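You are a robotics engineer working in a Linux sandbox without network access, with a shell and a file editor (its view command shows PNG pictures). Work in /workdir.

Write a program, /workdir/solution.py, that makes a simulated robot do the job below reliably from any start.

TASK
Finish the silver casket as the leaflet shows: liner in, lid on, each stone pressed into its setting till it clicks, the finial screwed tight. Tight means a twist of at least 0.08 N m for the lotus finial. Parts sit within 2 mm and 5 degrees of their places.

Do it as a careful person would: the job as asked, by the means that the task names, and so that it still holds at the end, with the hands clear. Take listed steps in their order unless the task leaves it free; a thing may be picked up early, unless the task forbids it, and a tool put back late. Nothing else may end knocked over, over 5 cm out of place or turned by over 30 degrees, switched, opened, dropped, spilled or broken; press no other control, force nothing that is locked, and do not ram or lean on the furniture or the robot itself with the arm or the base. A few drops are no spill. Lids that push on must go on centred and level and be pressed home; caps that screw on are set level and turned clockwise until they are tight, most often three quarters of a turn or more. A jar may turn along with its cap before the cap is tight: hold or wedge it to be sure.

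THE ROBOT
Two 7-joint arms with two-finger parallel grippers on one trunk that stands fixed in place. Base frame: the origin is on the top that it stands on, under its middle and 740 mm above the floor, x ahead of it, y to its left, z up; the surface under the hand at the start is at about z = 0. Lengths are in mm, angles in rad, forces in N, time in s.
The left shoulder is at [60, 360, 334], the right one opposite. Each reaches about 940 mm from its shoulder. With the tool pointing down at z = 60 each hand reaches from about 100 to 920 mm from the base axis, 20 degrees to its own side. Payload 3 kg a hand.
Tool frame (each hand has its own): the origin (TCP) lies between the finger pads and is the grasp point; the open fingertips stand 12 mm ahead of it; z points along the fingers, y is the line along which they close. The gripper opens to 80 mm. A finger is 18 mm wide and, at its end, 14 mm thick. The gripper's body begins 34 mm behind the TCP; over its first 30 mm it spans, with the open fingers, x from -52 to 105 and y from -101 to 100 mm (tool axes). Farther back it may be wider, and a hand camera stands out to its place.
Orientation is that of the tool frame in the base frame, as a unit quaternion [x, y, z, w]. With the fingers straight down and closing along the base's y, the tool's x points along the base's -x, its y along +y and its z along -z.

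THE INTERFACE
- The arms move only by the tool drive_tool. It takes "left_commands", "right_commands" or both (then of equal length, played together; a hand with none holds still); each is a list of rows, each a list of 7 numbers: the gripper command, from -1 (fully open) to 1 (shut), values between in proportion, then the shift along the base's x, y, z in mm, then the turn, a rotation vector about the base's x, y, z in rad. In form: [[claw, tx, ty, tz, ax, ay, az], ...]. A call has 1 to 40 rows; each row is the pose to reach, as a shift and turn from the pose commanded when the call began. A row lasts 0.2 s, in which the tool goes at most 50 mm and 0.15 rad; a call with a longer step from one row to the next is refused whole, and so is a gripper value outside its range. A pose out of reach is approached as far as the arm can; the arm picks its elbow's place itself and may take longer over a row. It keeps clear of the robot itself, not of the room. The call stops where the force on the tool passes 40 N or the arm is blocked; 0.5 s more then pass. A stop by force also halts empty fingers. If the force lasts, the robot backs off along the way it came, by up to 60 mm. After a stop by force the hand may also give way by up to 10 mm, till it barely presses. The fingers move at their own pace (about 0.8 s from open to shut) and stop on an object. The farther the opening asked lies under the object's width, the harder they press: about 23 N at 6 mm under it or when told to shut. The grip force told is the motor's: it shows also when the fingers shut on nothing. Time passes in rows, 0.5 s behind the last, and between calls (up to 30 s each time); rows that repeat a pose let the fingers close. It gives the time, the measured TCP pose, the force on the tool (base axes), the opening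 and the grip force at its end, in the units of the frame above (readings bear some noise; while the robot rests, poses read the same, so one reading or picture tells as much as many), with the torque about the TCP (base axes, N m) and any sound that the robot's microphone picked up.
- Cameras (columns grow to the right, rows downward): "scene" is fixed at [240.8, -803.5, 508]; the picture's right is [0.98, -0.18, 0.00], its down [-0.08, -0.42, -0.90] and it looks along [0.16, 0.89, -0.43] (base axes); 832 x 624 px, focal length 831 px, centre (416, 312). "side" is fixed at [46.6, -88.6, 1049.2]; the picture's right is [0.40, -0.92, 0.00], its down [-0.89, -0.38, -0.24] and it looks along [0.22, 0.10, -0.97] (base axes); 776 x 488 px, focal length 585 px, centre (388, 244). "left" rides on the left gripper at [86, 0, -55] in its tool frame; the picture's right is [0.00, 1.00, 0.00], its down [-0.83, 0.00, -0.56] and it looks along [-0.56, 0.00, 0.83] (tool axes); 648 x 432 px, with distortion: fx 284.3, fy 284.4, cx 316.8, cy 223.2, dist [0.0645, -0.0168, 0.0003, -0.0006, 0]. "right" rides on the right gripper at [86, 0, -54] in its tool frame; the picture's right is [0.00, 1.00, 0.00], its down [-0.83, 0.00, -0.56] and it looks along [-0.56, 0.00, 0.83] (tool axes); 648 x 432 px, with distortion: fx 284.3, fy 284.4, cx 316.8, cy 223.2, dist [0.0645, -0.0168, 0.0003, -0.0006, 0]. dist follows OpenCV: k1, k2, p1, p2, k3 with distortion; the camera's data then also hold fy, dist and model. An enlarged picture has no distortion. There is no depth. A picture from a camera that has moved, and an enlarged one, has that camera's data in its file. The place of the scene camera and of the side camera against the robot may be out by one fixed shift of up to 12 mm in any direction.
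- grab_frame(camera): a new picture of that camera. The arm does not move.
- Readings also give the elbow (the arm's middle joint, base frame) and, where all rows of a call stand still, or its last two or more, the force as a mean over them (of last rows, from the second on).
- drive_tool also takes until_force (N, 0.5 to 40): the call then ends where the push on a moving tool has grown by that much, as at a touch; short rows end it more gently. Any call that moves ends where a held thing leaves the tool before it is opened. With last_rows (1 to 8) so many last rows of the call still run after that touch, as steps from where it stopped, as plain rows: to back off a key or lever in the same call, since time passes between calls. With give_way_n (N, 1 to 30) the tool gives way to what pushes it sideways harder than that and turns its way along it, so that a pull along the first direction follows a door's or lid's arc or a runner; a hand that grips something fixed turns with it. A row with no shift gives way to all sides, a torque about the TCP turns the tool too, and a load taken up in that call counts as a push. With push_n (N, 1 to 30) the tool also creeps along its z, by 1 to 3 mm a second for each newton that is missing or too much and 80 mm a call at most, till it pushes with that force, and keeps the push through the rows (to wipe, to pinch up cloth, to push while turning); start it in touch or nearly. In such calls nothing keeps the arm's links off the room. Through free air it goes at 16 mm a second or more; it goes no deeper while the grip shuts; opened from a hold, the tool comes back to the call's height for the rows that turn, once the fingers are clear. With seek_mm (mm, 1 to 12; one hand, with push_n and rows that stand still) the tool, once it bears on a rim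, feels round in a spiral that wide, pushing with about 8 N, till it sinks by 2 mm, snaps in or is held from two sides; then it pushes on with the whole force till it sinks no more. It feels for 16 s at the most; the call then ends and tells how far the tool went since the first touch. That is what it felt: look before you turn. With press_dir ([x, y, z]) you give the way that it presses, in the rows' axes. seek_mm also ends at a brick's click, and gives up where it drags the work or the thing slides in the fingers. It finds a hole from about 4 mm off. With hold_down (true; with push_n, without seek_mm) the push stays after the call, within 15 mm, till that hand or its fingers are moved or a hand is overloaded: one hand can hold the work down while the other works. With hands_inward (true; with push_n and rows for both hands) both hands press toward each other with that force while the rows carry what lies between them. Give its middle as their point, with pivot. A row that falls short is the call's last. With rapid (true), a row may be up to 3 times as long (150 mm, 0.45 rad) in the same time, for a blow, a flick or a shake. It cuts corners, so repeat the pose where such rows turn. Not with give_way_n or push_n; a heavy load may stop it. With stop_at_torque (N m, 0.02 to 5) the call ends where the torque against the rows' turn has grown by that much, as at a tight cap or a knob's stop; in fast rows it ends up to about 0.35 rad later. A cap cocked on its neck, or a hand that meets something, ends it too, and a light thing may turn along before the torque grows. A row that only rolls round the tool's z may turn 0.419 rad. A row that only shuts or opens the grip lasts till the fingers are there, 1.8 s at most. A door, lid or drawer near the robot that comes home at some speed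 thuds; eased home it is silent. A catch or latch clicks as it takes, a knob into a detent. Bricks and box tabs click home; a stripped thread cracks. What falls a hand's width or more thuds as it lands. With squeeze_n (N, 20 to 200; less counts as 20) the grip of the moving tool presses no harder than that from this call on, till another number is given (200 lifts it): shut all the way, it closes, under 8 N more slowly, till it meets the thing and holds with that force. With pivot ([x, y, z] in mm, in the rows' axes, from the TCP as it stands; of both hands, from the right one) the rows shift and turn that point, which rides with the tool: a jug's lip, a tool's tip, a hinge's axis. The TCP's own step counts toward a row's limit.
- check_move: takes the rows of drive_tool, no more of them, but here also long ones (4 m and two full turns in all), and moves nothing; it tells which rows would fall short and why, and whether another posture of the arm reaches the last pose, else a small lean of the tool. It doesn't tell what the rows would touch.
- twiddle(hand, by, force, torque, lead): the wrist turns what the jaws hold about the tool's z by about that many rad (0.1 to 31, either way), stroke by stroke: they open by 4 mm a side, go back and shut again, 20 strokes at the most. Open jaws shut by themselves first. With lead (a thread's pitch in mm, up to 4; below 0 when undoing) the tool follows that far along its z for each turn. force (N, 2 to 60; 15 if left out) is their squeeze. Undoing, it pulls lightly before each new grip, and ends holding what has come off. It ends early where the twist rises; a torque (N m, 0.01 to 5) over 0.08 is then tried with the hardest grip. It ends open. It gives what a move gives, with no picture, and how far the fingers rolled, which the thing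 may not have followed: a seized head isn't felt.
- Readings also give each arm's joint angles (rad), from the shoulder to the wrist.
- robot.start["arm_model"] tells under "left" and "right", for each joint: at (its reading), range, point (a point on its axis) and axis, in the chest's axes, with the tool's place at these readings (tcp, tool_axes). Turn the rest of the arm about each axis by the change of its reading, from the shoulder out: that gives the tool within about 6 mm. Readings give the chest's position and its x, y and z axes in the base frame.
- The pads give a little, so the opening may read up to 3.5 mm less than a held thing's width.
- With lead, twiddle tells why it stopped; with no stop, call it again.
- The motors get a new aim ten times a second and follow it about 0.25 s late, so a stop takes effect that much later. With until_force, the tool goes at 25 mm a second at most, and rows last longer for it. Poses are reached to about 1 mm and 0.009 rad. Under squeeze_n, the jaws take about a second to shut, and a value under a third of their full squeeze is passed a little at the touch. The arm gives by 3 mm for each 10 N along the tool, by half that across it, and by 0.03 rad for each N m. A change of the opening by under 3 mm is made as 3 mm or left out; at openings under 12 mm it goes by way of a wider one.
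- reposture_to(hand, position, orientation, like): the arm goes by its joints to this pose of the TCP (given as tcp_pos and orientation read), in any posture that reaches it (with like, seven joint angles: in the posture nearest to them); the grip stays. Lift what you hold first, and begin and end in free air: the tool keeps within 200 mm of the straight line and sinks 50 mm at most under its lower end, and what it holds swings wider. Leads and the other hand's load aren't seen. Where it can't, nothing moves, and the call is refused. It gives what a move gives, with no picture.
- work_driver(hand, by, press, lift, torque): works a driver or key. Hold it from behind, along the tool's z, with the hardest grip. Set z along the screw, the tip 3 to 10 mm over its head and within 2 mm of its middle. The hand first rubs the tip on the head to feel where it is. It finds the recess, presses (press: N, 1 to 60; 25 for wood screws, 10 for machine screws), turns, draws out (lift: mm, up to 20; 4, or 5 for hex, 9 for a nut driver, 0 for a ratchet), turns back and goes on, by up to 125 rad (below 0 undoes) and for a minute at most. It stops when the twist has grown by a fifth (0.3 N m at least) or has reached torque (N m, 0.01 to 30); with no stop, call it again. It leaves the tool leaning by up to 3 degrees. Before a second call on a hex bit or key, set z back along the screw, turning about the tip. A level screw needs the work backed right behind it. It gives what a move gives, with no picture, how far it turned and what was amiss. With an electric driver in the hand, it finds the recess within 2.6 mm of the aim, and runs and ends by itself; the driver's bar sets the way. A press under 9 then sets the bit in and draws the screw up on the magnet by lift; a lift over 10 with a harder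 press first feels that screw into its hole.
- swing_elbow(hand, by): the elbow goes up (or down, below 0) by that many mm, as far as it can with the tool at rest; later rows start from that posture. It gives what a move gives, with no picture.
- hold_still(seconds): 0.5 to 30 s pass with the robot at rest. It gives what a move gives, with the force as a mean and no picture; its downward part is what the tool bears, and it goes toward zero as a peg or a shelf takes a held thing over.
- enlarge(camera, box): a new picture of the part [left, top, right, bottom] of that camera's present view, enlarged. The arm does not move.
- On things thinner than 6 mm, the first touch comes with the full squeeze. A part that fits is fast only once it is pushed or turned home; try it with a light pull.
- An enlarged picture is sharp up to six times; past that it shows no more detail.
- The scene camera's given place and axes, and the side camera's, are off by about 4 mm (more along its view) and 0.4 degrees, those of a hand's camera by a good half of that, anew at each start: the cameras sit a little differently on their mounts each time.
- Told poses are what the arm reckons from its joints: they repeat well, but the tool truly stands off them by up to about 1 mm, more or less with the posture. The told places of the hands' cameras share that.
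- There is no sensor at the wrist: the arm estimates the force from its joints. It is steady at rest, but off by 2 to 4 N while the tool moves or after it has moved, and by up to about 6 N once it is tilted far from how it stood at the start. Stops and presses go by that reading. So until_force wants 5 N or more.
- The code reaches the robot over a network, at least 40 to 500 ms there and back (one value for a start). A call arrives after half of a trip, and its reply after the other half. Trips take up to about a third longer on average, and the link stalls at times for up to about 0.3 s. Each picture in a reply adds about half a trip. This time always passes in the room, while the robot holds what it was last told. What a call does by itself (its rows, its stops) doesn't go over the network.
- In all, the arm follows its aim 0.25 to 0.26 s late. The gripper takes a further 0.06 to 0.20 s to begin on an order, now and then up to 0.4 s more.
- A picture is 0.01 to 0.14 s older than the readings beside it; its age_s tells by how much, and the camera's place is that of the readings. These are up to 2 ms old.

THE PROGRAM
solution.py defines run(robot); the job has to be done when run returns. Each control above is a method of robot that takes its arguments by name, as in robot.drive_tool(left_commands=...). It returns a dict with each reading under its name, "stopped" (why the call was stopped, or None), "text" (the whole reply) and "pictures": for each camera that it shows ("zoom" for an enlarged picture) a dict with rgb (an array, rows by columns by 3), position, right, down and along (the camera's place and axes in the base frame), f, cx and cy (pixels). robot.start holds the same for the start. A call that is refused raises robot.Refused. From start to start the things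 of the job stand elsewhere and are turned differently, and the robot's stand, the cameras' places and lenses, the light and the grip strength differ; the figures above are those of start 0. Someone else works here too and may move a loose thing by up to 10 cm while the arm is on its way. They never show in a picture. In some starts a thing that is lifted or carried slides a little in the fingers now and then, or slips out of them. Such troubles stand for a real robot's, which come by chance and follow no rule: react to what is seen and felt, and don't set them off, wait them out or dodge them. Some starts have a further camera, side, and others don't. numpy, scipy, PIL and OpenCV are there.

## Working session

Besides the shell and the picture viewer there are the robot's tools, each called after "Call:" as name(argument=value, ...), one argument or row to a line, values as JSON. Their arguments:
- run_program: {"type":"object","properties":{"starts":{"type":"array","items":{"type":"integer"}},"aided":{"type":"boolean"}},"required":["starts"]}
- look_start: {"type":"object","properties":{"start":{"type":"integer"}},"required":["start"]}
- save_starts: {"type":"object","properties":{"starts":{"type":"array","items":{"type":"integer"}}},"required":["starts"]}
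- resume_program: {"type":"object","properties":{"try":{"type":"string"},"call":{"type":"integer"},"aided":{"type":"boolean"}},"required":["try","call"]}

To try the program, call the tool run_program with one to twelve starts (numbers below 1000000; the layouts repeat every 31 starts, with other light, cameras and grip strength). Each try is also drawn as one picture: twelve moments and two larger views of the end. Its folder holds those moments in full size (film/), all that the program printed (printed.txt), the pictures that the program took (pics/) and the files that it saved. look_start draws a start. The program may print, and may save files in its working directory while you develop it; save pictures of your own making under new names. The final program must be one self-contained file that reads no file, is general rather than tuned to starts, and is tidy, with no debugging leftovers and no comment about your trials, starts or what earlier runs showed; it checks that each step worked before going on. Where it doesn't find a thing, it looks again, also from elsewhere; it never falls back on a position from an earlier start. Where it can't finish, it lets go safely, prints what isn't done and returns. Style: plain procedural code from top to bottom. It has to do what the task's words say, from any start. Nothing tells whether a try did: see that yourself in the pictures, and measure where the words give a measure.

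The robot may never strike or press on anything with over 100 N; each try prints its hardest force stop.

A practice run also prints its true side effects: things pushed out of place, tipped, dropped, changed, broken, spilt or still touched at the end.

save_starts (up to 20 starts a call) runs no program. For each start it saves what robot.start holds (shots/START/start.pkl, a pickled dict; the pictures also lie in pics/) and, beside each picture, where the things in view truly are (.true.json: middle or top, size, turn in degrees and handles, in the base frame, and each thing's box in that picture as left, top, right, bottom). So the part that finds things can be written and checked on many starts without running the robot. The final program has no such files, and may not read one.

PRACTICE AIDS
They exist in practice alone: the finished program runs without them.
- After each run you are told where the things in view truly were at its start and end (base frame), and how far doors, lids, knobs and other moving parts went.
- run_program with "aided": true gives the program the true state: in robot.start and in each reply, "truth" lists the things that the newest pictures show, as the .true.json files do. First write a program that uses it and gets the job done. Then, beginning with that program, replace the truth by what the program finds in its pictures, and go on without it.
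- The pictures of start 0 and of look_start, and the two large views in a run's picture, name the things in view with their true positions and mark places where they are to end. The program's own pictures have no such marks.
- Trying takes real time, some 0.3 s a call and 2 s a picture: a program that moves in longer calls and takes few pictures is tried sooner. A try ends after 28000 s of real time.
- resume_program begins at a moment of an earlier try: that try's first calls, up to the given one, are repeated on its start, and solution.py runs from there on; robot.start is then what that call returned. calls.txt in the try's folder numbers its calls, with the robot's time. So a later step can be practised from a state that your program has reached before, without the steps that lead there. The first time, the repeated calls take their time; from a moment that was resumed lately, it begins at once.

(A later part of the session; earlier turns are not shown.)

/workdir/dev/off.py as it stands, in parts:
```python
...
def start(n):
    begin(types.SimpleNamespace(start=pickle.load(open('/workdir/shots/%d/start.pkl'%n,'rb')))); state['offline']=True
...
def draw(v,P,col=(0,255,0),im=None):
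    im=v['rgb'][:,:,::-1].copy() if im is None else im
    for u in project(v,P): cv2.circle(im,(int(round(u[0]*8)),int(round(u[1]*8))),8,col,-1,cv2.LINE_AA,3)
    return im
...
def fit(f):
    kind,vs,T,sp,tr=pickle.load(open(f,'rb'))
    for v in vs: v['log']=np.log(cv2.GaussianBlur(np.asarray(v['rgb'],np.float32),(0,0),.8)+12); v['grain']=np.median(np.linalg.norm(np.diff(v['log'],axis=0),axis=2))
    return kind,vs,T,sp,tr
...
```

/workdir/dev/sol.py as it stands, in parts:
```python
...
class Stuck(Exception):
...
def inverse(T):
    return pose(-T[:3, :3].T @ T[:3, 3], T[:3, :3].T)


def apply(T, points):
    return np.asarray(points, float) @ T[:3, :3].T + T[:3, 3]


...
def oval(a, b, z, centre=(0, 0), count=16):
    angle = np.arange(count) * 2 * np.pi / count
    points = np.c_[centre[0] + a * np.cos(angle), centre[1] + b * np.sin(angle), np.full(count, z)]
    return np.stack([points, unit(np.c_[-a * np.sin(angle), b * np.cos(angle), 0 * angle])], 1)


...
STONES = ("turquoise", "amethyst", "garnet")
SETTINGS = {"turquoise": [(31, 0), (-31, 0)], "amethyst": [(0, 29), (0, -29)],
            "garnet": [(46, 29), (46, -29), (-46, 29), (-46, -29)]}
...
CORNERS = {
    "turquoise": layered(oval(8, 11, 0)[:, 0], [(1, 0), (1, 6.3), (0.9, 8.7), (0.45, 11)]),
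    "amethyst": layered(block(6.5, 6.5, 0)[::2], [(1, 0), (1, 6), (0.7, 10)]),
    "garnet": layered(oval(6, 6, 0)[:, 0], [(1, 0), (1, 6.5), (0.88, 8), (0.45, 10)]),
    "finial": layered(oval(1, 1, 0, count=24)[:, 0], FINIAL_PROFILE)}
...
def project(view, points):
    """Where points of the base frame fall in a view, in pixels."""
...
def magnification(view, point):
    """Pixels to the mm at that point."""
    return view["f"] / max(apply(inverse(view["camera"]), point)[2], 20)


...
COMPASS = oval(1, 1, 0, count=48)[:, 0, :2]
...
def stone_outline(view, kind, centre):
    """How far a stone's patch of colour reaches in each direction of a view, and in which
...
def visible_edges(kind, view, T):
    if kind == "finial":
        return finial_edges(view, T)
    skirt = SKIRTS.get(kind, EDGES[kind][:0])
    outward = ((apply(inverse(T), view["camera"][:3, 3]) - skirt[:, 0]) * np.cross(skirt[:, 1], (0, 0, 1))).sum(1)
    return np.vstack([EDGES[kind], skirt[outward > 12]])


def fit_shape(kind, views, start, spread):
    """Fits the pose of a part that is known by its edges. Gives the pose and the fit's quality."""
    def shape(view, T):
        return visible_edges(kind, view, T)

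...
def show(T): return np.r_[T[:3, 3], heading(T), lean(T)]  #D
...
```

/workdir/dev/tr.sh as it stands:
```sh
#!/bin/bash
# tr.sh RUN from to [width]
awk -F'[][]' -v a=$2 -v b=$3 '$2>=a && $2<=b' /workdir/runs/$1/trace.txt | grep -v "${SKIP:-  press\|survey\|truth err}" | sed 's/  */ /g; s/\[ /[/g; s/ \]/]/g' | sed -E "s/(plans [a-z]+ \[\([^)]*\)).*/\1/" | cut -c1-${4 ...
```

View /workdir/runs/026_start2/film.png

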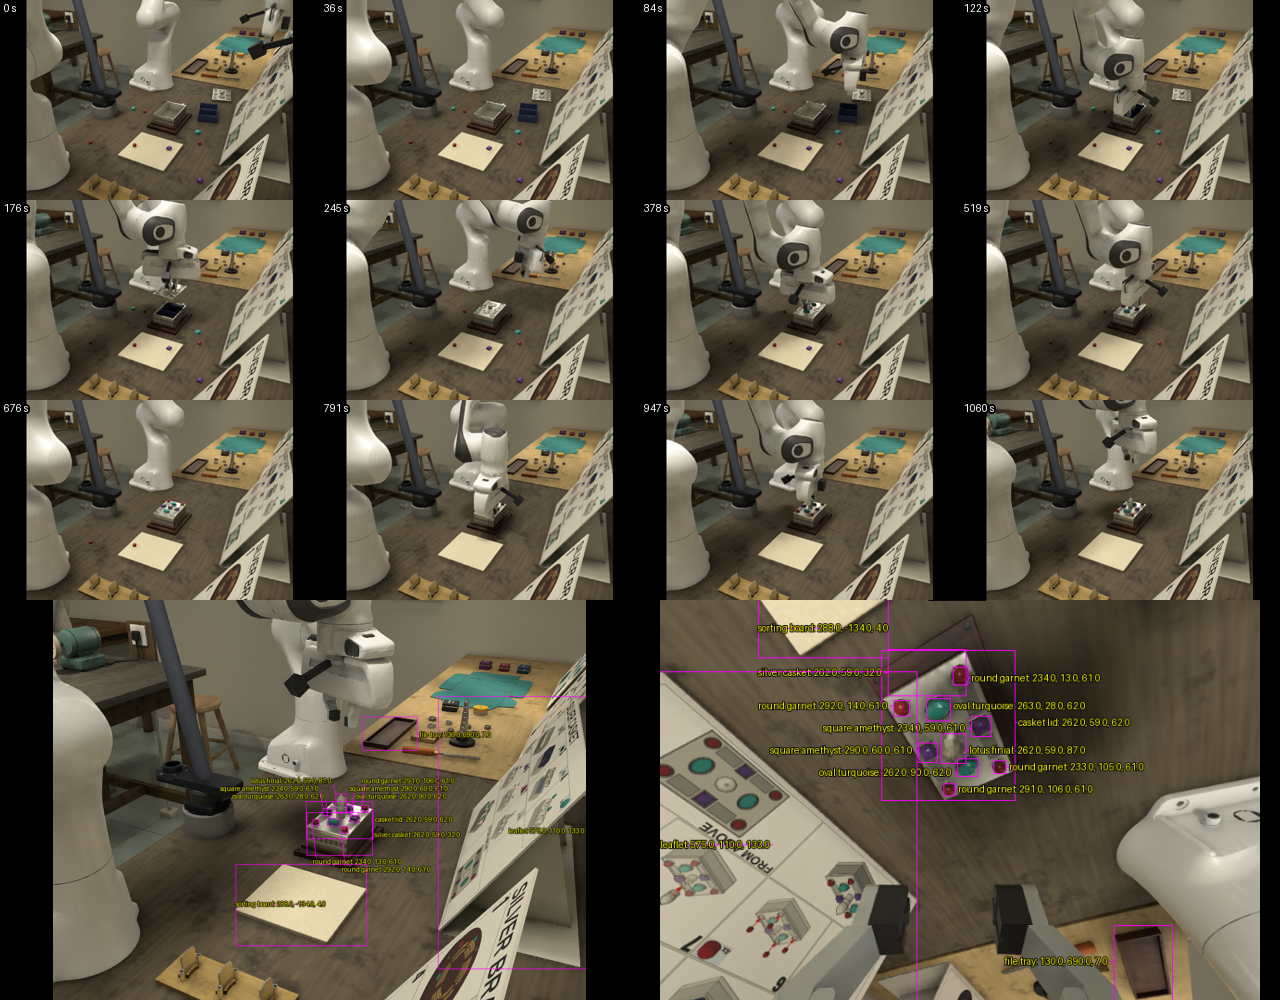

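```bash
cd /workdir; dev/tr.sh 026_start7 0 1400 170 | grep -v "swivel" | tail -90
```

```text
[714] shape lid [263.7 109.28 45.25 89.86 0.18] [0.66]
[714] in hand amethyst slid -2.2
[729] put down [370.12 -45.23 1.98 160.02 0.33] tilt 0
[729] plan amethyst [370.13 -45.26 6.98] ('l', 1.0, True, 160, 0, 0, 23)
[735] stone amethyst [369.19 -45.9 -0.38 159.79 0.07] floor 0 [(0, 0.15), (5, 0.13), (115, 0.27), (179, 0.23)]
[735] plan amethyst [369.19 -45.91 4.62] ('l', 1.1, True, 160, 0, 0, 23)
[744] gripped amethyst width 11.9 off [0.11 -0.2 0.19]
[747] !! drive_tool None stopped in row 3 (left hand): the held thing left the tool; the commanded pose is now the measured o
[747] move fell short left [369. -45.5 150.] 35.81 0.47 False
[750] plan amethyst [369.19 -45.91 4.62] ('l', 1.0, True, 160, 0, 0, 23)
[760] stone amethyst [369.58 -47.49 -0.34 -20.28 0.05] floor 0 [(0, 0.11), (4, 0.1), (116, 0.26), (180, 0.2)]
[760] plan amethyst [369.58 -47.49 4.66] ('l', 1.1, True, 160, 0, 0, 23)
[773] gripped amethyst width 11.9 off [-0.08 0.09 0.34]
[782] shape lid [262.69 108.9 45.5 89.71 0.32] [0.68]
[782] in hand amethyst slid 6.09
[794] put down [370.43 -45.93 1.76 -19.59 0.15] tilt 0
[794] plan amethyst [370.43 -45.95 6.76] ('l', 1.5, True, 160, 0, 0, 23)
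[800] stone amethyst [369.8 -46.65 -0.62 69.99 0.06] floor 0 [(0, 0.14), (4, 0.13), (116, 0.27), (179, 0.23)]
[800] plan amethyst [369.8 -46.66 4.38] ('l', 1.6, True, 160, 0, 0, 23)
[811] gripped amethyst width 11.9 off [-0.1 0.16 -0.27]
[825] shape lid [263.69 109.36 45.38 89.88 0.17] [0.67]
[825] in hand amethyst slid -0.66
[836] stone down amethyst [-0.35 -0.18 1.55] [0.9 -0.6 2.6]
[853] !! drive_tool snap 
[853] pressed True [0.39 0.03 0.17] [-2.3 0.8 11.1]
[855] plan garnet [318. -28. 5.] ('r', 1.8, True, 165, 0, 0, 22)
[871] stone garnet [322.3 -26.04 4.73 -63.61 90.] floor 0 [(0, 0.32), (24, 0.26), (90, 0.18), (155, 0.29)]
[871] plan garnet [317.82 -28.27 4.73] ('r', 14.2, False, 56, -10, 55, 24)
[883] stone garnet [321.61 -27. 5.84 95.66 94.16] floor 0 [(0, 0.33), (33, 0.22), (94, 0.19), (146, 0.22)]
[883] plan garnet [317.15 -29.22 5.48] ('r', 13.4, False, 56, -10, 55, 24)
[893] gripped garnet width 11.5 off [0.31 0.07 -0.01]
[907] put down [385.88 -97.04 4.88 -50.2 49.09] tilt 44.0
[907] plan garnet [386.43 -100.78 8.15] ('r', 6.2, False, 98, 0, 40, 22)
[918] stone garnet [385.89 -93.35 -0.15 178.97 0.02] floor 0 [(0, 0.11), (21, 0.18), (86, 0.26), (179, 0.18)]
[918] plan garnet [385.89 -93.35 4.85] ('r', 1.3, True, 105, 0, 0, 22)
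[923] stone garnet [385.93 -93.19 -0.26 41.17 0.05] floor 0 [(0, 0.12), (6, 0.1), (86, 0.29), (175, 0.18)]
[923] plan garnet [385.94 -93.19 4.74] ('r', 0.8, True, 105, 0, 0, 22)
[936] gripped garnet width 10.3 off [-0.24 -0.41 0.27]
[946] shape lid [266.51 109.72 46.27 89.98 0.02] [0.58, 0.6, 0.6]
[946] in hand garnet slid 1.29
[958] stone down garnet [-0.81 -0.38 0.75] [-4.2 -0.1 1.3]
[985] !! drive_tool snap 
[985] pressed True [0.47 0.06 -0.28] [-1. -2.1 15.1]
[987] plan garnet [352. 136. 5.] ('r', 5.3, False, 15, 20, 20, 22)
[998] stone garnet [353.86 135.11 0.78 -121.1 0.06] floor 0 [(0, 0.29), (23, 0.24), (110, 0.33), (157, 0.26)]
[998] plan garnet [353.86 135.1 5.78] ('r', 5.3, False, 15, 20, 20, 22)
[1008] gripped garnet width 10.1 off [-0.01 0.39 0.07]
[1020] put down [346.95 267.27 0.87 -115.96 0.56] tilt 20
[1020] plan garnet [346.99 267.25 5.87] ('r', 0.5, True, 135, 0, 0, 22)
[1032] stone garnet [347.78 266.92 -0.26 17.76 0.03] floor 0 [(0, 0.11), (8, 0.12), (83, 0.29), (178, 0.18)]
[1032] plan garnet [347.78 266.92 4.74] ('r', 0.5, True, 135, 0, 0, 22)
[1046] gripped garnet width 10.3 off [0.42 -0.22 0.76]
[1051] !! reposture_to thud stopped (right hand): the held thing left the tool; the commanded pose is now the measured one
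[1051] posture differs [1.05 0.5 0.11 1.87 -0.07 0.77 -1.5] [1.14 0.32 0. 2.16 0. 0.66 -1.95]
[1054] plan garnet [347.78 266.92 4.74] ('r', 0.5, True, 180, 0, 0, 22)
[1099] plan garnet [178. 20. 5.] ('r', 2.6, True, 180, 0, 0, 22)
[1117] stone garnet [179.83 19.63 -0.21 30.61 0.02] floor 0 [(0, 0.13), (63, 0.2), (90, 0.17), (180, 0.17)]
[1117] plan garnet [179.83 19.63 4.79] ('r', 2.0, True, 180, 0, 0, 22)
[1130] gripped garnet width 10.3 off [0.57 -0.93 -0.09]
[1142] shape lid [264.39 108.44 45.91 90.1 0.27] [0.69]
[1142] in hand garnet slid 1.48
[1153] stone down garnet [-0.07 -0.27 1.54] [0.1 0.4 0.3]
[1178] !! drive_tool snap 
[1178] pressed True [-0.65 0.42 0.16] [-0.3 -1.6 14.6]
[1180] plan garnet [324. 226. 5.] ('r', 0.5, True, 105, 0, 0, 22)
[1190] stone garnet [326.42 226.5 -0.29 -60.72 0.01] floor 0 [(0, 0.1), (82, 0.29), (83, 0.29), (180, 0.18)]
[1190] plan garnet [326.42 226.5 4.71] ('r', 0.6, True, 105, 0, 0, 22)
[1199] gripped garnet width 10.4 off [-0.02 -0.1 -0.01]
[1210] shape lid [265.75 109.42 45.75 90.02 0.13] [0.63, 0.64, 0.64]
[1210] in hand garnet slid 0.75
[1222] stone down garnet [-0.56 -0.05 1.62] [0.8 -1.4 3.1]
[1246] !! drive_tool snap 
[1246] pressed True [0.15 0.17 0.11] [-0.4 -2.4 13.5]
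[1247] plan garnet [404. -222. 5.] ('r', 1.3, True, 360, 0, 0, 22)
[1259] stone garnet [405.39 -223.18 -0.41 150.24 0.01] floor 0 [(0, 0.13), (78, 0.26), (81, 0.26), (180, 0.19)]
[1259] plan garnet [405.39 -223.18 4.59] ('r', 1.3, True, 360, 0, 0, 22)
[1272] gripped garnet width 10.4 off [0.11 0.38 -0.19]
[1282] shape lid [265.92 108.38 46.46 90.04 0.25] [0.61, 0.61, 0.59]
[1282] in hand garnet slid -0.05
[1294] stone down garnet [-0.22 0.27 1.91] [-0.4 -0.2 2.6]
[1331] pressed False [0.09 0.8 0.82] [-0.8 -3.1 35.]
[1332] plan garnet [294.91 62.39 61.58] ('r', 4.9, False, 120, 0, 0, 22)
[1338] stone garnet [294.95 59.24 62.97 -78.56 129.1] floor 56 [(0, 0.35), (53, 0.27), (129, 0.24), (144, 0.28)]
[1338] plan garnet [295.31 63.11 59.82] ('r', 20.1, False, 205, 0, 55, 24)
[1347] stone garnet [295.25 62.95 56.86 90.06 0.07] floor 56 [(0, 0.25), (23, 0.22), (85, 0.28), (156, 0.26)]
[1347] plan garnet [295.25 62.96 61.86] ('r', 5.9, False, 120, 0, 0, 22)
[1355] stone garnet [294.73 59.59 63.14 -91.25 131.06] floor 56 [(0, 0.34), (54, 0.25), (131, 0.23), (141, 0.26)]
[1355] plan garnet [295.24 63.33 59.86] ('r', 19.9, False, 202, 0, 55, 24)
[1363] stone garnet [295.06 62.89 56.3 -44.59 0.07] floor 56 [(0, 0.25), (23, 0.24), (125, 0.29), (155, 0.28)]
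[1363] plan garnet [295.06 62.9 61.3] None
```

```bash
cd /workdir && SKIP="survey\|swivel" dev/tr.sh 026_start7 1255 1340 170; ls runs/026_start7/pics | tail -12; ls runs/026_start7/*.pkl | tail -12
```

```text
[1259] stone garnet [405.39 -223.18 -0.41 150.24 0.01] floor 0 [(0, 0.13), (78, 0.26), (81, 0.26), (180, 0.19)]
[1259] truth err garnet [0.39 -0.18 -0.41] yaw 1.24 tilt 0
[1259] plan garnet [405.39 -223.18 4.59] ('r', 1.3, True, 360, 0, 0, 22)
[1272] gripped garnet width 10.4 off [0.11 0.38 -0.19]
[1282] shape lid [265.92 108.38 46.46 90.04 0.25] [0.61, 0.61, 0.59]
[1282] truth err lid [1.85 -0.62 0.46] yaw 0.04 tilt 0
[1282] in hand garnet slid -0.05
[1294] stone down garnet [-0.22 0.27 1.91] [-0.4 -0.2 2.6]
[1305] press [-0.01 0.1 2.62] [-0.4 0. 0.3]
[1307] press [-0.01 -0.1 1.52] [0.1 -0.1 1.1]
[1309] press [-0.01 -0.1 1.32] [-0.2 -0.6 3.3]
[1310] press [-0.01 0.1 1.22] [-0.7 -1.2 6.]
[1312] press [0.09 0.2 1.12] [-1.1 -2. 8.5]
[1313] press [0.09 -0. 1.02] [-2.4 -0.9 10.5]
[1315] press [0.19 0.3 1.12] [-2.9 -1.7 13.3]
[1316] press [0.09 0.3 1.12] [-1.2 -1.9 14.9]
[1318] press [0.09 0.4 1.02] [-1.4 -2.9 17.5]
[1320] press [0.09 0.4 1.02] [-2.1 -3.8 20.]
[1321] press [0.09 0.5 1.02] [0.3 -0.6 21.3]
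[1323] press [0.09 0.6 1.02] [-0.4 -1.6 23.9]
[1324] press [0.09 0.6 0.92] [-0.8 -2.5 26.5]
[1326] press [0.09 0.7 0.92] [-1.8 -0.9 28.1]
[1328] press [0.09 0.7 0.82] [-2.2 -1.9 30.6]
[1329] press [0.09 0.7 0.82] [-0.5 -2.2 32.6]
[1331] press [0.09 0.8 0.82] [-0.8 -3.1 35.]
[1331] pressed False [0.09 0.8 0.82] [-0.8 -3.1 35.]
[1332] plan garnet [294.91 62.39 61.58] ('r', 4.9, False, 120, 0, 0, 22)
[1338] stone garnet [294.95 59.24 62.97 -78.56 129.1] floor 56 [(0, 0.35), (53, 0.27), (129, 0.24), (144, 0.28)]
[1338] truth err garnet [2.31 0.11 -2.18] yaw 9.44 tilt 19
[1338] plan garnet [295.31 63.11 59.82] ('r', 20.1, False, 205, 0, 55, 24)
916_zoom.json
916_zoom.png
950_zoom.json
950_zoom.png
952_zoom.json
952_zoom.png
967_zoom.json
967_zoom.png
969_zoom.json
969_zoom.png
970_zoom.json
970_zoom.png
runs/026_start7/fit_1354_058_stone_garnet.pkl
runs/026_start7/fit_1363_059_stone_garnet.pkl
runs/026_start7/state_00_57.20.pkl
runs/026_start7/state_01_261.60.pkl
runs/026_start7/state_02_359.60.pkl
runs/026_start7/state_03_470.60.pkl
runs/026_start7/state_04_548.10.pkl
runs/026_start7/state_05_627.80.pkl
runs/026_start7/state_06_854.90.pkl
runs/026_start7/state_07_986.70.pkl
runs/026_start7/state_08_1180.10.pkl
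runs/026_start7/state_09_1247.10.pkl
```

```bash
cd /workdir && for r in 026_start2 026_start4 026_start5 026_start7; do echo == $r; grep -h "calibrated\|pressed\|slid\|stone down\|truth err lid\|twist\|finial down" runs/$r/trace.txt | sed 's/  */ /g; s/\[ /[/g; s/ \]/]/g' | cut -c1-130 | head -70; done | head -150
```

```text
== 026_start2
[11] calibrated [0.83, 0.82] [89.03 -2.84 -59.1] [85.29 0.5 -54.59]
[16] calibrated [0.84, 0.79] [85.33 1.13 -53.44] [86.11 -0.3 -54.21]
[145] truth err lid [-0.66 -0.49 -0.86] yaw 0.36 tilt 0
[157] truth err lid [-1.92 -0.44 0.03] yaw 0.34 tilt 0
[201] truth err lid [-1.82 0.45 0.05] yaw 0.06 tilt 0
[283] truth err lid [-1.57 0.33 -0.08] yaw -0.01 tilt 0
[283] in hand turquoise slid -0.83
[293] stone down turquoise [0.77 0.58 1.73] [3.4 2.2 2.1]
[317] pressed True [0.07 0.76 0.21] [1.1 -1.1 13.2]
[356] truth err lid [-1.06 -0.04 0.21] yaw -0.11 tilt 0
[356] in hand turquoise slid -0.38
[366] stone down turquoise [-0.04 0.47 1.82] [3.5 0.9 -0.9]
[398] pressed True [-0.16 0.26 -0.28] [-0.6 -2. 25.1]
[434] truth err lid [-1.49 -0.8 -0.04] yaw 0.05 tilt 0
[434] in hand amethyst slid 0.25
[446] stone down amethyst [0.09 0.45 3.31] [-0.8 -0.6 7.]
[470] pressed True [0.9 0.84 0.18] [1. -3.3 13.7]
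[503] truth err lid [-1.37 -1.13 0.26] yaw -0.02 tilt 0
[503] in hand amethyst slid -0.54
[514] stone down amethyst [-0.19 0.66 1.97] [0.5 0.8 0.7]
[535] pressed True [0.06 -0.05 -0.42] [-1.7 -1.3 12.3]
[566] truth err lid [-1.29 -0.09 0.06] yaw -0.09 tilt 0
[566] in hand garnet slid 0.69
[576] stone down garnet [0.2 0.05 0.76] [0.7 0.1 1.]
[599] pressed True [0.12 0.05 -0.2] [-1.6 -2.4 12.5]
[634] truth err lid [-2.03 -0.97 -0.08] yaw 0.04 tilt 0
[634] in hand garnet slid 0.17
[645] stone down garnet [1.15 0.22 1.85] [2. -0.6 0.5]
[669] pressed True [0.59 1.18 0.19] [-0.1 -2.4 13.9]
[711] truth err lid [-0.11 0.49 0.5] yaw 0.29 tilt 0
[711] in hand garnet slid 1.24
[723] stone down garnet [0.03 0.06 0.88] [-0.4 -0.4 -0.1]
[744] pressed True [-0.04 -1.16 -0.24] [-1.3 0.9 10.8]
[781] truth err lid [-0.1 0.81 0.42] yaw 0.35 tilt 0
[781] in hand garnet slid 1.42
[792] stone down garnet [-0.3 0.51 1.05] [-0.2 -0.5 0.9]
[810] pressed True [0.64 0.12 -0.31] [-2.9 0.6 9.7]
[896] truth err lid [-1.93 -1.19 0.37] yaw -0.4 tilt 0
[906] finial down [0.04 0.08 4.22]
[947] twist 12.6 12.6 None [262.1 59.2 95.3] 32.2
[998] twist 12.6 12.6 None [262.6 58.7 94.] 32.2
[1056] twist 12.6 11.76 the twist at the wrist rose to the torque asked for [261.9 59.1 92.3] 32.2
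== 026_start4
[13] calibrated [0.82, 0.79] [85.49 -0.87 -58.06] [84.93 -0.31 -54.72]
[20] calibrated [0.87, 0.88] [89.04 -0.73 -59.36] [86.01 0.69 -54.4]
[273] truth err lid [-1.52 0.15 -0.57] yaw -0.43 tilt 0
[332] truth err lid [0.25 0.2 -0.05] yaw -0.03 tilt 0
[395] truth err lid [1.49 0.81 0.3] yaw 0.01 tilt 0
[395] in hand turquoise slid 1.21
[410] stone down turquoise [-0.5 0.29 1.64] [0.5 -0.7 -0.4]
[437] pressed True [0.2 -0.41 0.09] [-2.4 1.1 13.1]
[491] truth err lid [0.75 0.76 0.46] yaw -0.05 tilt 0
[491] in hand turquoise slid 0.27
[505] stone down turquoise [-0.35 -0.74 1.27] [-0.9 -3.1 1.6]
[534] pressed True [0.46 0.13 0.11] [1.2 2.4 13.9]
[630] truth err lid [-0.85 -0.21 0.06] yaw 0.09 tilt 0
[630] in hand amethyst slid 0.33
[643] stone down amethyst [0.39 0.17 1.5] [0. 0.4 -0.2]
[675] pressed True [0.59 0.25 -0.28] [-1.5 -4.1 16.]
[733] truth err lid [-1.31 0.99 -0.] yaw -0.04 tilt 0
[733] in hand amethyst slid -0.2
[747] stone down amethyst [0.52 -0.46 1.53] [-0.5 -3.2 -1.]
[777] pressed True [-0.09 0.14 0.11] [-0.8 -3. 15.1]
[874] truth err lid [-0.67 0.83 -0.13] yaw 0.38 tilt 0
[874] in hand garnet slid -0.57
[885] stone down garnet [-0.02 0.1 1.27] [-0.3 1.7 0.5]
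[914] pressed True [-0.01 0.87 -0.04] [0. 0.1 16.8]
[955] truth err lid [-0.34 0.76 -0.15] yaw 0.16 tilt 0
[955] in hand garnet slid -0.26
[969] stone down garnet [-0.32 -0.14 2.14] [0.8 0.2 2.2]
[992] pressed True [0.49 0.46 0.2] [-1.5 -3. 12.3]
[1041] truth err lid [1.51 -0.06 0.56] yaw 0.43 tilt 0
[1041] in hand garnet slid 0.81
[1055] stone down garnet [-0.8 -0.06 1.81] [-4.8 0.4 1.]
[1084] pressed True [0.01 -0.15 0.02] [-3. 0.6 12.3]
[1123] truth err lid [0.28 0.18 0.36] yaw -0.36 tilt 0
[1123] in hand garnet slid 1.11
[1137] stone down garnet [-0.87 0.21 1.3] [-0.5 0. 2.9]
[1166] pressed True [-0.2 -0.13 -0.15] [-1.1 3. 14.3]
[1332] truth err lid [1.96 -1.52 0.44] yaw 0.56 tilt 0
[1343] finial down [0.01 -0.25 4.89]
[1390] twist 12.6 12.6 None [264.9 59.7 96.9] 32.0
[1439] twist 12.6 12.6 None [262.5 61. 96.8] 32.2
[1497] twist 12.6 11.83 the twist at the wrist rose to the torque asked for [264. 60.2 94.7] 32.2
== 026_start5
[10] calibrated [0.91, 0.91] [83.33 -1.21 -52.83] [85.38 0.72 -54.69]
[16] calibrated [0.81, 0.81] [83.31 1.4 -48.45] [85.9 -0.35 -54.2]
[178] truth err lid [-0.53 -1.29 -0.23] yaw 0.41 tilt 0
[222] truth err lid [-0.93 -1.25 -0.25] yaw 0.34 tilt 0
[368] truth err lid [-0.91 -1.46 0.23] yaw 0.26 tilt 0
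[368] in hand turquoise slid 1.0
[380] stone down turquoise [0.26 0.12 1.03] [0.5 0.7 1.7]
[406] pressed True [0.46 0.09 -0.08] [-1.2 -2.6 13.2]
[456] truth err lid [-0.85 0.87 0.23] yaw 0.25 tilt 0
[456] in hand turquoise slid 0.69
[468] stone down turquoise [-0.09 -0.47 1.33] [1.9 -0.6 0.9]
[493] pressed True [0.79 -0.08 -0.06] [-2.6 2.1 14.2]
[659] truth err lid [-0.56 -1.71 0.18] yaw 0.26 tilt 0
[659] in hand amethyst slid 0.25
[671] stone down amethyst [0.03 0.18 0.65] [0.2 -0.5 0.7]
[696] pressed True [0.13 0.47 0.02] [0.9 -1.8 13.5]
[744] truth err lid [-0.61 -0.88 0.23] yaw 0.15 tilt 0
[744] in hand amethyst slid 0.38
[753] stone down amethyst [0.33 -0.29 1.18] [1.1 0.5 -0.5]
[778] pressed True [0.25 0.42 -0.14] [-1.6 -1.6 14.2]
[830] truth err lid [-0.02 1.13 0.34] yaw -0.04 tilt 0
[830] in hand garnet slid -1.03
[842] stone down garnet [0.49 0.25 2.24] [-0.7 2.5 11.1]
[859] pressed True [0.16 -0.13 0.03] [-2.9 2.7 10.1]
[955] truth err lid [-0.24 0.83 0.38] yaw 0.23 tilt 0
[955] in hand garnet slid 1.45
[966] stone down garnet [-0.12 0.18 0.85] [0.8 -0.2 0.5]
[992] pressed True [-0.53 0.35 -0.72] [0.4 0.9 12.8]
[1028] truth err lid [-0.46 0.91 -0.36] yaw -0.15 tilt 0
[1028] in hand garnet slid 0.79
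[1039] stone down garnet [0.41 -0.65 0.97] [0.2 -1.2 0.7]
[1064] pressed True [0.07 -0.75 -0.03] [0.1 3.7 16.6]
[1098] truth err lid [-0.5 0.61 0.36] yaw 0.01 tilt 0
[1098] in hand garnet slid 0.91
[1110] stone down garnet [0.07 -0.23 1.49] [-0.1 0.7 1.5]
[1134] pressed True [0.22 -0.44 -0.1] [-1.7 0.8 9.6]
[1242] truth err lid [0.27 -1.34 0.43] yaw 0.13 tilt 0
[1252] finial down [0.05 0.19 3.44]
[1292] twist 12.6 12.6 None [213.7 8.8 94.5] 32.0
[1341] twist 12.6 12.6 None [213. 8.3 93.1] 32.2
[1399] twist 12.6 11.9 the twist at the wrist rose to the torque asked for [212.5 9.1 90.8] 32.2
== 026_start7
[10] calibrated [0.75, 0.75] [81.6 -1.55 -52.07] [86.12 -0.29 -54.74]
[15] calibrated [0.8, 0.77] [87.26 -2.33 -54.64] [84.79 0.11 -54.19]
[277] truth err lid [1.01 -0.19 0.05] yaw 0.42 tilt 0
[315] truth err lid [1.48 -0.31 -0.08] yaw 0.02 tilt 0
[360] truth err lid [1.69 -1.01 0.3] yaw 0.01 tilt 0
[431] truth err lid [1.47 -0.91 0.04] yaw 0.08 tilt 0
[431] in hand turquoise slid 0.64
[442] stone down turquoise [-0.51 0.74 1.67] [-1.7 0. 2.7]
[469] pressed True [-0.82 -0.2 0.12] [-0.8 -1.1 17.2]
[519] truth err lid [-0.79 -1.29 -0.42] yaw -0.1 tilt 0
[519] in hand turquoise slid -0.24
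[529] stone down turquoise [-0.06 0.13 1.83] [0. -0.3 -0.1]
[546] pressed True [0.46 -0.33 0.09] [-1.4 1.2 12.4]
[589] truth err lid [2.06 0.49 0.13] yaw -0.04 tilt 0
[589] in hand amethyst slid 0.41
[600] stone down amethyst [-0.34 0.1 1.56] [-0.9 -0.7 -0.4]
[626] pressed True [0.13 0.29 0.12] [-2.2 -2.4 14.5]
[673] truth err lid [-1.19 -1.22 -0.24] yaw -0.0 tilt 0
[673] in hand amethyst slid 4.69
[714] truth err lid [-0.27 -0.76 -0.75] yaw -0.14 tilt 0
[714] in hand amethyst slid -2.2
[782] truth err lid [-1.29 -1.19 -0.5] yaw -0.29 tilt 0
```

```bash
cd /workdir && cat dev/off.py | head -80; ls runs/026_start7/fit_12[0-9]*
```

```text
import sol,pickle,time,types,json,glob,os,re,numpy as np,cv2
from sol import *
from vis import sheet
def start(n):
    begin(types.SimpleNamespace(start=pickle.load(open('/workdir/shots/%d/start.pkl'%n,'rb')))); state['offline']=True
def pic(f):
    f=os.path.splitext(f)[0]; c=json.load(open(f+'.json')); c['rgb']=cv2.imread(f+'.png')[:,:,::-1].copy(); return c
def view(f,hand,w):
    state['now']=dict(state['now'],**{hand+'_width':w}); return make_view(hand,pic(f))
def surveyed(n,run='013'):
    start(n); fs=[f for f in sorted(glob.glob('/workdir/runs/%s_start%d/pics/*.png'%(run,n))) if '/000_' not in f and 'zoom' not in f]
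    return [view(f,'left' if 'left' in f else 'right',8) for f in fs]
def truth(n):
    out={}
    for f in glob.glob('/workdir/shots/%d/pics/*.true.json'%n):
        for t in json.load(open(f))['things']: out[(t['name'],tuple(t['centre']))]=t
    return list(out.values())
SET=[0,1,3,6,10,11,12,14,19,25,28,30]
K4=np.load('/workdir/dev/k004.npy'); K4T=pose(K4[:3],turn(*K4[3:6])[:3,:3])
def pk(f,hand='right',w=None):
    c=pickle.load(open(f,'rb')); state['now']=dict(state['now'],**{hand+'_width':c['reading'][hand+'_width'] if w is None else w}); return make_view(hand,c)
def draw(v,P,col=(0,255,0),im=None):
    im=v['rgb'][:,:,::-1].copy() if im is None else im
    for u in project(v,P): cv2.circle(im,(int(round(u[0]*8)),int(round(u[1]*8))),8,col,-1,cv2.LINE_AA,3)
    return im
def scene(n):
    f='/tmp/scene%d.pkl'%n; start(n)
    if not os.path.exists(f):
        vs=surveyed(n); found=read_bench(vs,[]); T=truth(n)
        for p in found:
            if sum(o['kind']==p['kind'] for o in state['parts'])<len(SETTINGS.get(p['kind'],'1')): state['parts'].append(p)
        for p in state['parts']:
            t=min(T,key=lambda t:np.hypot(*(t['centre']-middle(p))[:2]))
            if p['kind'] in STONES and p['kind'] in t['name']: p['pose']=shift(*t['centre'])@turn(z=t['yaw'])@turn(y=t['tilt'])@shift(z=-5)
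        pickle.dump((state['parts'],state['ground']),open(f,'wb'))
    state['parts'],state['ground']=pickle.load(open(f,'rb'))
    by=lambda k:[p for p in state['parts'] if p['kind']==k]; casket=by('casket')[0]; lid=by('lid')[0]
    return [dict(kind='liner',host=casket,at=(0,0,16),proud=0,p=by('liner')[0]),dict(kind='lid',host=casket,at=(0,0,46),proud=0,p=lid)]+[dict(kind=k,host=lid,at=(*a,10),proud=1.5,p=p) for k in STONES for a,p in zip(SETTINGS[k],by(k))]+[dict(kind='finial',host=lid,at=(0,0,24),proud=4,p=by('finial')[0])]
def fit(f):
    kind,vs,T,sp,tr=pickle.load(open(f,'rb'))
    for v in vs: v['log']=np.log(cv2.GaussianBlur(np.asarray(v['rgb'],np.float32),(0,0),.8)+12); v['grain']=np.median(np.linalg.norm(np.diff(v['log'],axis=0),axis=2))
    return kind,vs,T,sp,tr
def kept(run,step,k=0):
    n=int(run.split('start')[1]); start(n); now=state['now']
    state.update(pickle.load(open(sorted(glob.glob('/workdir/runs/%s/state_%02d_*.pkl'%(run,step)))[k],'rb'))); state['offline']=True; state['now']=dict(now); map_obstacles()
def ideal(n):
    """scene from the truth"""
    start(n); T=truth(n); by=lambda k:[t for t in T if t['name'].endswith(k)]
    def P(kind,t,h): return dict(kind=kind,score=1,pose=shift(*t['centre'])@turn(z=t['yaw'])@turn(y=t['tilt'])@shift(z=-h))
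    board=[P('board',t,4) for t in by('board')]
    c=by('silver casket'); casket=P('casket',c[0],32) if c else dict(kind='casket',score=1,pose=shift(*CASK[n],0)@turn(z=-90))
    casket['set']=True
    parts=[casket]+board+[P('liner',t,14) for t in by('liner')]+[P('lid',t,16) for t in by('lid') if 'casket' in t['name']]+[P(k,t,5) for k in STONES for t in by(k)]+[P('finial',t,17) for t in by('finial')]
    g=1.45*(MAP_X-505)
    for t in by('leaflet'):
        o=(MAP_X-t['centre'][0]+1j*(MAP_Y-t['centre'][1]))*np.exp(-1j*np.radians(t['yaw']+90))
        g=np.maximum(g,1.45*(o.real+96+4)-5*np.maximum(np.abs(o.imag)-225,0))
    g=g.clip(0,272)+900*(MAP_X>690)
    g=np.max([g,np.clip(1.4*(np.abs(MAP_Y-casket['pose'][1,3])-450),0,210),robot_heights()],0)
    for t in by('link rest'): g=np.maximum(g,43*footprint(apply(shift(*t['centre'])@turn(z=t['yaw']),block(t['size'][0]/2,t['size'][1]/2,1))))
    state['ground']=g.astype(np.float32); state['parts']=parts
    by=lambda k:[p for p in parts if p['kind']==k]; lid=(by('lid')+[dict(kind='lid',pose=casket['pose']@shift(z=46))])[0]
    return [dict(kind='liner',host=casket,at=(0,0,16),proud=0,p=p) for p in by('liner')]+[dict(kind='lid',host=casket,at=(0,0,46),proud=0,p=p) for p in by('lid')]+[dict(kind=k,host=lid,at=(*a,10),proud=1.5,p=p) for k in STONES for a,p in zip(SETTINGS[k],by(k))]+[dict(kind='finial',host=lid,at=(0,0,24),proud=4,p=p) for p in by('finial')]
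CASK={0: (263, 10), 1: (263, 60), 2: (263, 60), 3: (213, 110), 4: (263, 60), 5: (213, 10), 6: (263, 110), 7: (263, 110), 8: (263, 60), 9: (263, 60), 10: (213, 60), 12: (263, 260), 13: (213, 10), 14: (263, 60), 15: (263, 10), 16: (263, 60), 17: (263, 60), 18: (213, 110), 19: (263, 110), 20: (263, 10), 21: (263, 60), 22: (263, 160), 23: (263, 60), 24: (263, 60), 26: (263, 60), 27: (263, 60), 28: (263, 460), 29: (263, 60), 30: (213, 10),11:(263,60),25:(263,160)}
runs/026_start7/fit_1209_051_shape_lid.pkl
runs/026_start7/fit_1209_052_held_garnet.pkl
runs/026_start7/fit_1258_053_stone_garnet.pkl
runs/026_start7/fit_1282_054_shape_lid.pkl
runs/026_start7/fit_1282_055_held_garnet.pkl
```

```bash
cd /workdir && cd dev && cat > t_ov.py <<'E'
from off import *
import sys
start(7)
kind,vs,T,sp,tr=fit(sys.argv[1])
part=dict(kind=kind,pose=T); 
T2,q=fit_shape(kind,vs,T,sp); print(show(T2),q)
ims=[]
for v in vs:
    im=cv2.resize(v['rgb'][:,:,::-1],None,fx=1,fy=1); print(im.shape, magnification(v,T2[:3,3]), v['tool'][:3,3])
    o=draw(v,apply(T2,visible_edges(kind,v,T2)[:,0]))
    for k in STONES:
        for at in SETTINGS[k]:
            if k=='garnet': o=draw(v,apply(T2,oval(7.3,7.3,13.2,at,24)[:,0]),(0,0,255),o)
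    ims.append(np.hstack([im,o]))
w=max(i.shape[1] for i in ims)
cv2.imwrite('/workdir/v/ov.png',np.vstack([np.pad(i,((0,0),(0,w-i.shape[1]),(0,0))) for i in ims]))
E
python3 t_ov.py /workdir/runs/026_start7/fit_1282_054_shape_lid.pkl
```

```text
[265.93 108.38  46.48  90.01   0.29] 0.6164874551971327
(436, 648, 3) 2.750759245278242 [261.33 122.81 117.74]
(436, 648, 3) 3.424815597698226 [296.34  62.6  116.52]
```

View /workdir/v/ov.png

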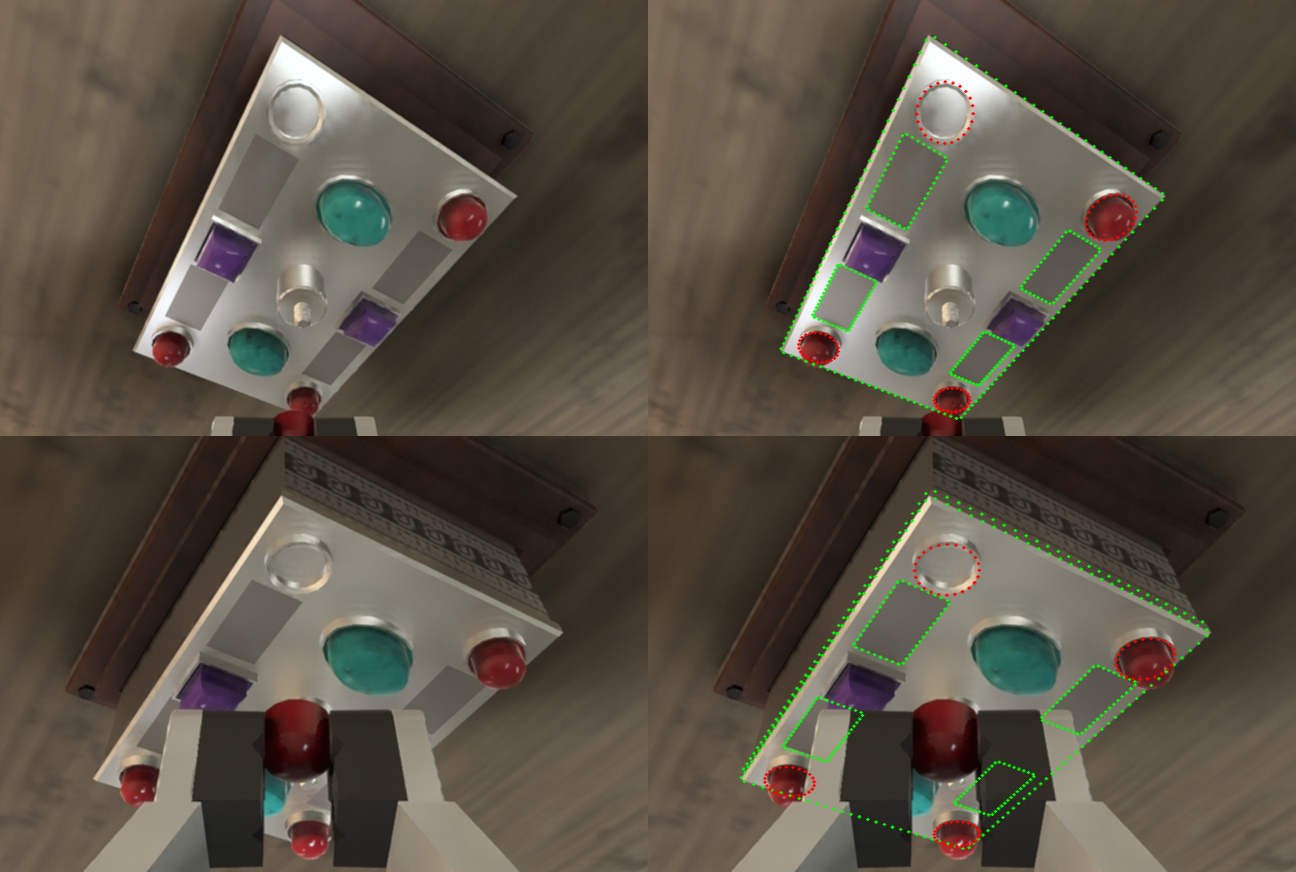

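```bash
cd /workdir/dev && cat > t_held.py <<'E'
from off import *
import sys
start(7); tiles=[]
for run in sys.argv[1:]:
  print(run)
  for f in sorted(glob.glob('/workdir/runs/%s/fit_*_held_*.pkl'%run)):
    kind,vs,T,sp,tr=fit(f); v=vs[0]
    o=stone_outline(v,kind,apply(T,(0,0,5)))
    if o is None: print('none'); continue
    P=project(v,apply(T,CORNERS[kind])); m=magnification(v,T[:3,3])
    g=(o['reach']-(P@COMPASS.T).max(0))/m
    H=inverse(v['tool'])@T
    print(os.path.basename(f)[4:8],v['hand'][0],kind[:4],'hold',H[:3,3],'near %.2f far %.2f  lat %.2f'%(-g[36],g[12],(g[0]-g[24])/2),'diag near %.2f far %.2f'%((g[42]-g[30])/1.41,(g[6]-g[18])/1.41))
    c=P.mean(0).astype(int); im=draw(v,apply(T,CORNERS[kind])); r=int(11*m)
    im=cv2.getRectSubPix(im,(2*r,2*r),tuple(map(float,c))); im=cv2.resize(im,(160,160),interpolation=cv2.INTER_CUBIC); cv2.putText(im,os.path.basename(f)[4:8],(2,12),0,.45,(0,255,255)); tiles.append(im)
tiles+=[0*tiles[0]]*(-len(tiles)%8)
cv2.imwrite('/workdir/v/held.png',np.vstack([np.hstack(tiles[i:i+8]) for i in range(0,len(tiles),8)]))
E
python3 t_held.py 026_start2 026_start4 026_start5 026_start7
```

```text
026_start2
0282 r turq hold [ 0.38  0.   14.39] near -0.83 far -2.42  lat -0.03 diag near -0.18 far -0.07
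0355 r turq hold [-0.21 -0.02 14.81] near -0.38 far -2.17  lat -0.06 diag near -0.22 far -0.25
0433 r amet hold [-0.61 -0.01 15.17] near 0.25 far -1.50  lat -0.04 diag near -0.05 far -1.18
0503 r amet hold [ 0.06 -0.01 14.9 ] near -0.54 far -2.20  lat -0.04 diag near -0.04 far -2.31
0566 r garn hold [ 0.13  0.02 14.74] near 0.69 far -1.46  lat -0.13 diag near -0.19 far -0.00
0634 r garn hold [ 0.16 -0.01 14.84] near 0.17 far -1.90  lat -2.72 diag near -3.04 far -0.02
0710 l garn hold [ 0.38  0.02 14.38] near 1.24 far -1.13  lat 0.16 diag near 0.32 far 0.39
0780 l garn hold [-0.33  0.02 14.84] near 1.42 far -0.59  lat -0.10 diag near -0.11 far -0.65
026_start4
0395 l turq hold [ 0.01 -0.01 14.65] near 1.21 far -1.61  lat 0.00 diag near -0.09 far -0.16
0491 l turq hold [ 0.33 -0.01 14.84] near 0.27 far -2.29  lat 0.05 diag near -0.08 far -0.13
0629 r amet hold [ 0.11  0.03 14.92] near 0.33 far -1.74  lat 0.04 diag near 0.01 far 2.18
0733 r amet hold [ 0.2  -0.   14.97] near -0.20 far -2.78  lat -0.02 diag near -0.03 far -0.23
0874 r garn hold [-0.03 -0.01 14.89] near -0.57 far -2.37  lat -0.10 diag near -0.08 far -0.00
0954 r garn hold [ 0.22 -0.01 14.45] near -0.26 far -2.27  lat -0.08 diag near -0.02 far -0.17
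1041 l garn hold [-0.01 -0.01 14.71] near 0.81 far -1.43  lat 0.03 diag near -0.24 far 0.73
1123 l garn hold [ 0.15  0.   14.66] near 1.11 far -0.93  lat 0.31 diag near 0.05 far 0.25
026_start5
0368 r turq hold [ 0.47  0.01 14.59] near 1.00 far -0.84  lat -0.09 diag near -0.15 far -0.08
0455 l turq hold [ 0.01  0.01 14.61] near 0.69 far -2.32  lat 0.19 diag near 0.05 far -0.14
0659 r amet hold [-0.11 -0.01 14.46] near 0.25 far -2.48  lat 0.02 diag near 0.01 far -0.06
0743 r amet hold [ 0.71 -0.   15.08] near 0.38 far -1.43  lat -0.07 diag near -0.10 far 1.24
0829 l garn hold [-0.28 -0.01 14.59] near -1.03 far -3.08  lat -0.04 diag near -0.03 far -0.22
0954 l garn hold [-0.2   0.01 14.93] near 1.45 far -0.82  lat 0.28 diag near -0.09 far 0.24
1027 l garn hold [ 0.35 -0.01 14.7 ] near 0.79 far -1.21  lat -0.20 diag near -0.31 far -0.07
1098 l garn hold [ 0.28 -0.02 14.71] near 0.91 far -1.48  lat 0.13 diag near 0.25 far 0.57
026_start7
0431 r turq hold [-0.24 -0.01 14.65] near 0.64 far -1.81  lat 0.03 diag near -0.21 far -0.04
0518 l turq hold [ 0.16 -0.02 14.96] near -0.24 far -2.43  lat -0.05 diag near -0.24 far -0.19
0588 r amet hold [-0.27 -0.01 14.56] near 0.41 far -1.18  lat -0.15 diag near -0.01 far -0.11
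0673 l amet hold [ 0.16 -0.01 14.31] near 4.69 far -3.93  lat -0.22 diag near -0.16 far -1.38
0713 l amet hold [ 0.13 -0.01 14.92] near -2.20 far -4.20  lat -0.20 diag near -0.14 far 0.12
0782 l amet hold [ 0.05  0.01 15.04] near 6.09 far -2.33  lat -0.06 diag near -0.10 far -0.87
0824 l amet hold [ 0.14 -0.01 14.52] near -0.66 far -2.23  lat -0.21 diag near -0.10 far 0.78
0946 r garn hold [-0.19 -0.02 14.96] near 1.29 far -0.92  lat -0.03 diag near -0.04 far -0.31
1142 r garn hold [-0.56  0.02 14.61] near 1.48 far -1.10  lat 0.08 diag near -0.09 far -0.28
1209 r garn hold [-0.11 -0.01 14.59] near 0.75 far -1.48  lat -0.05 diag near -0.22 far -0.13
1282 r garn hold [-0.43 -0.   14.61] near -0.05 far -2.10  lat 0.07 diag near -0.11 far -0.07
```

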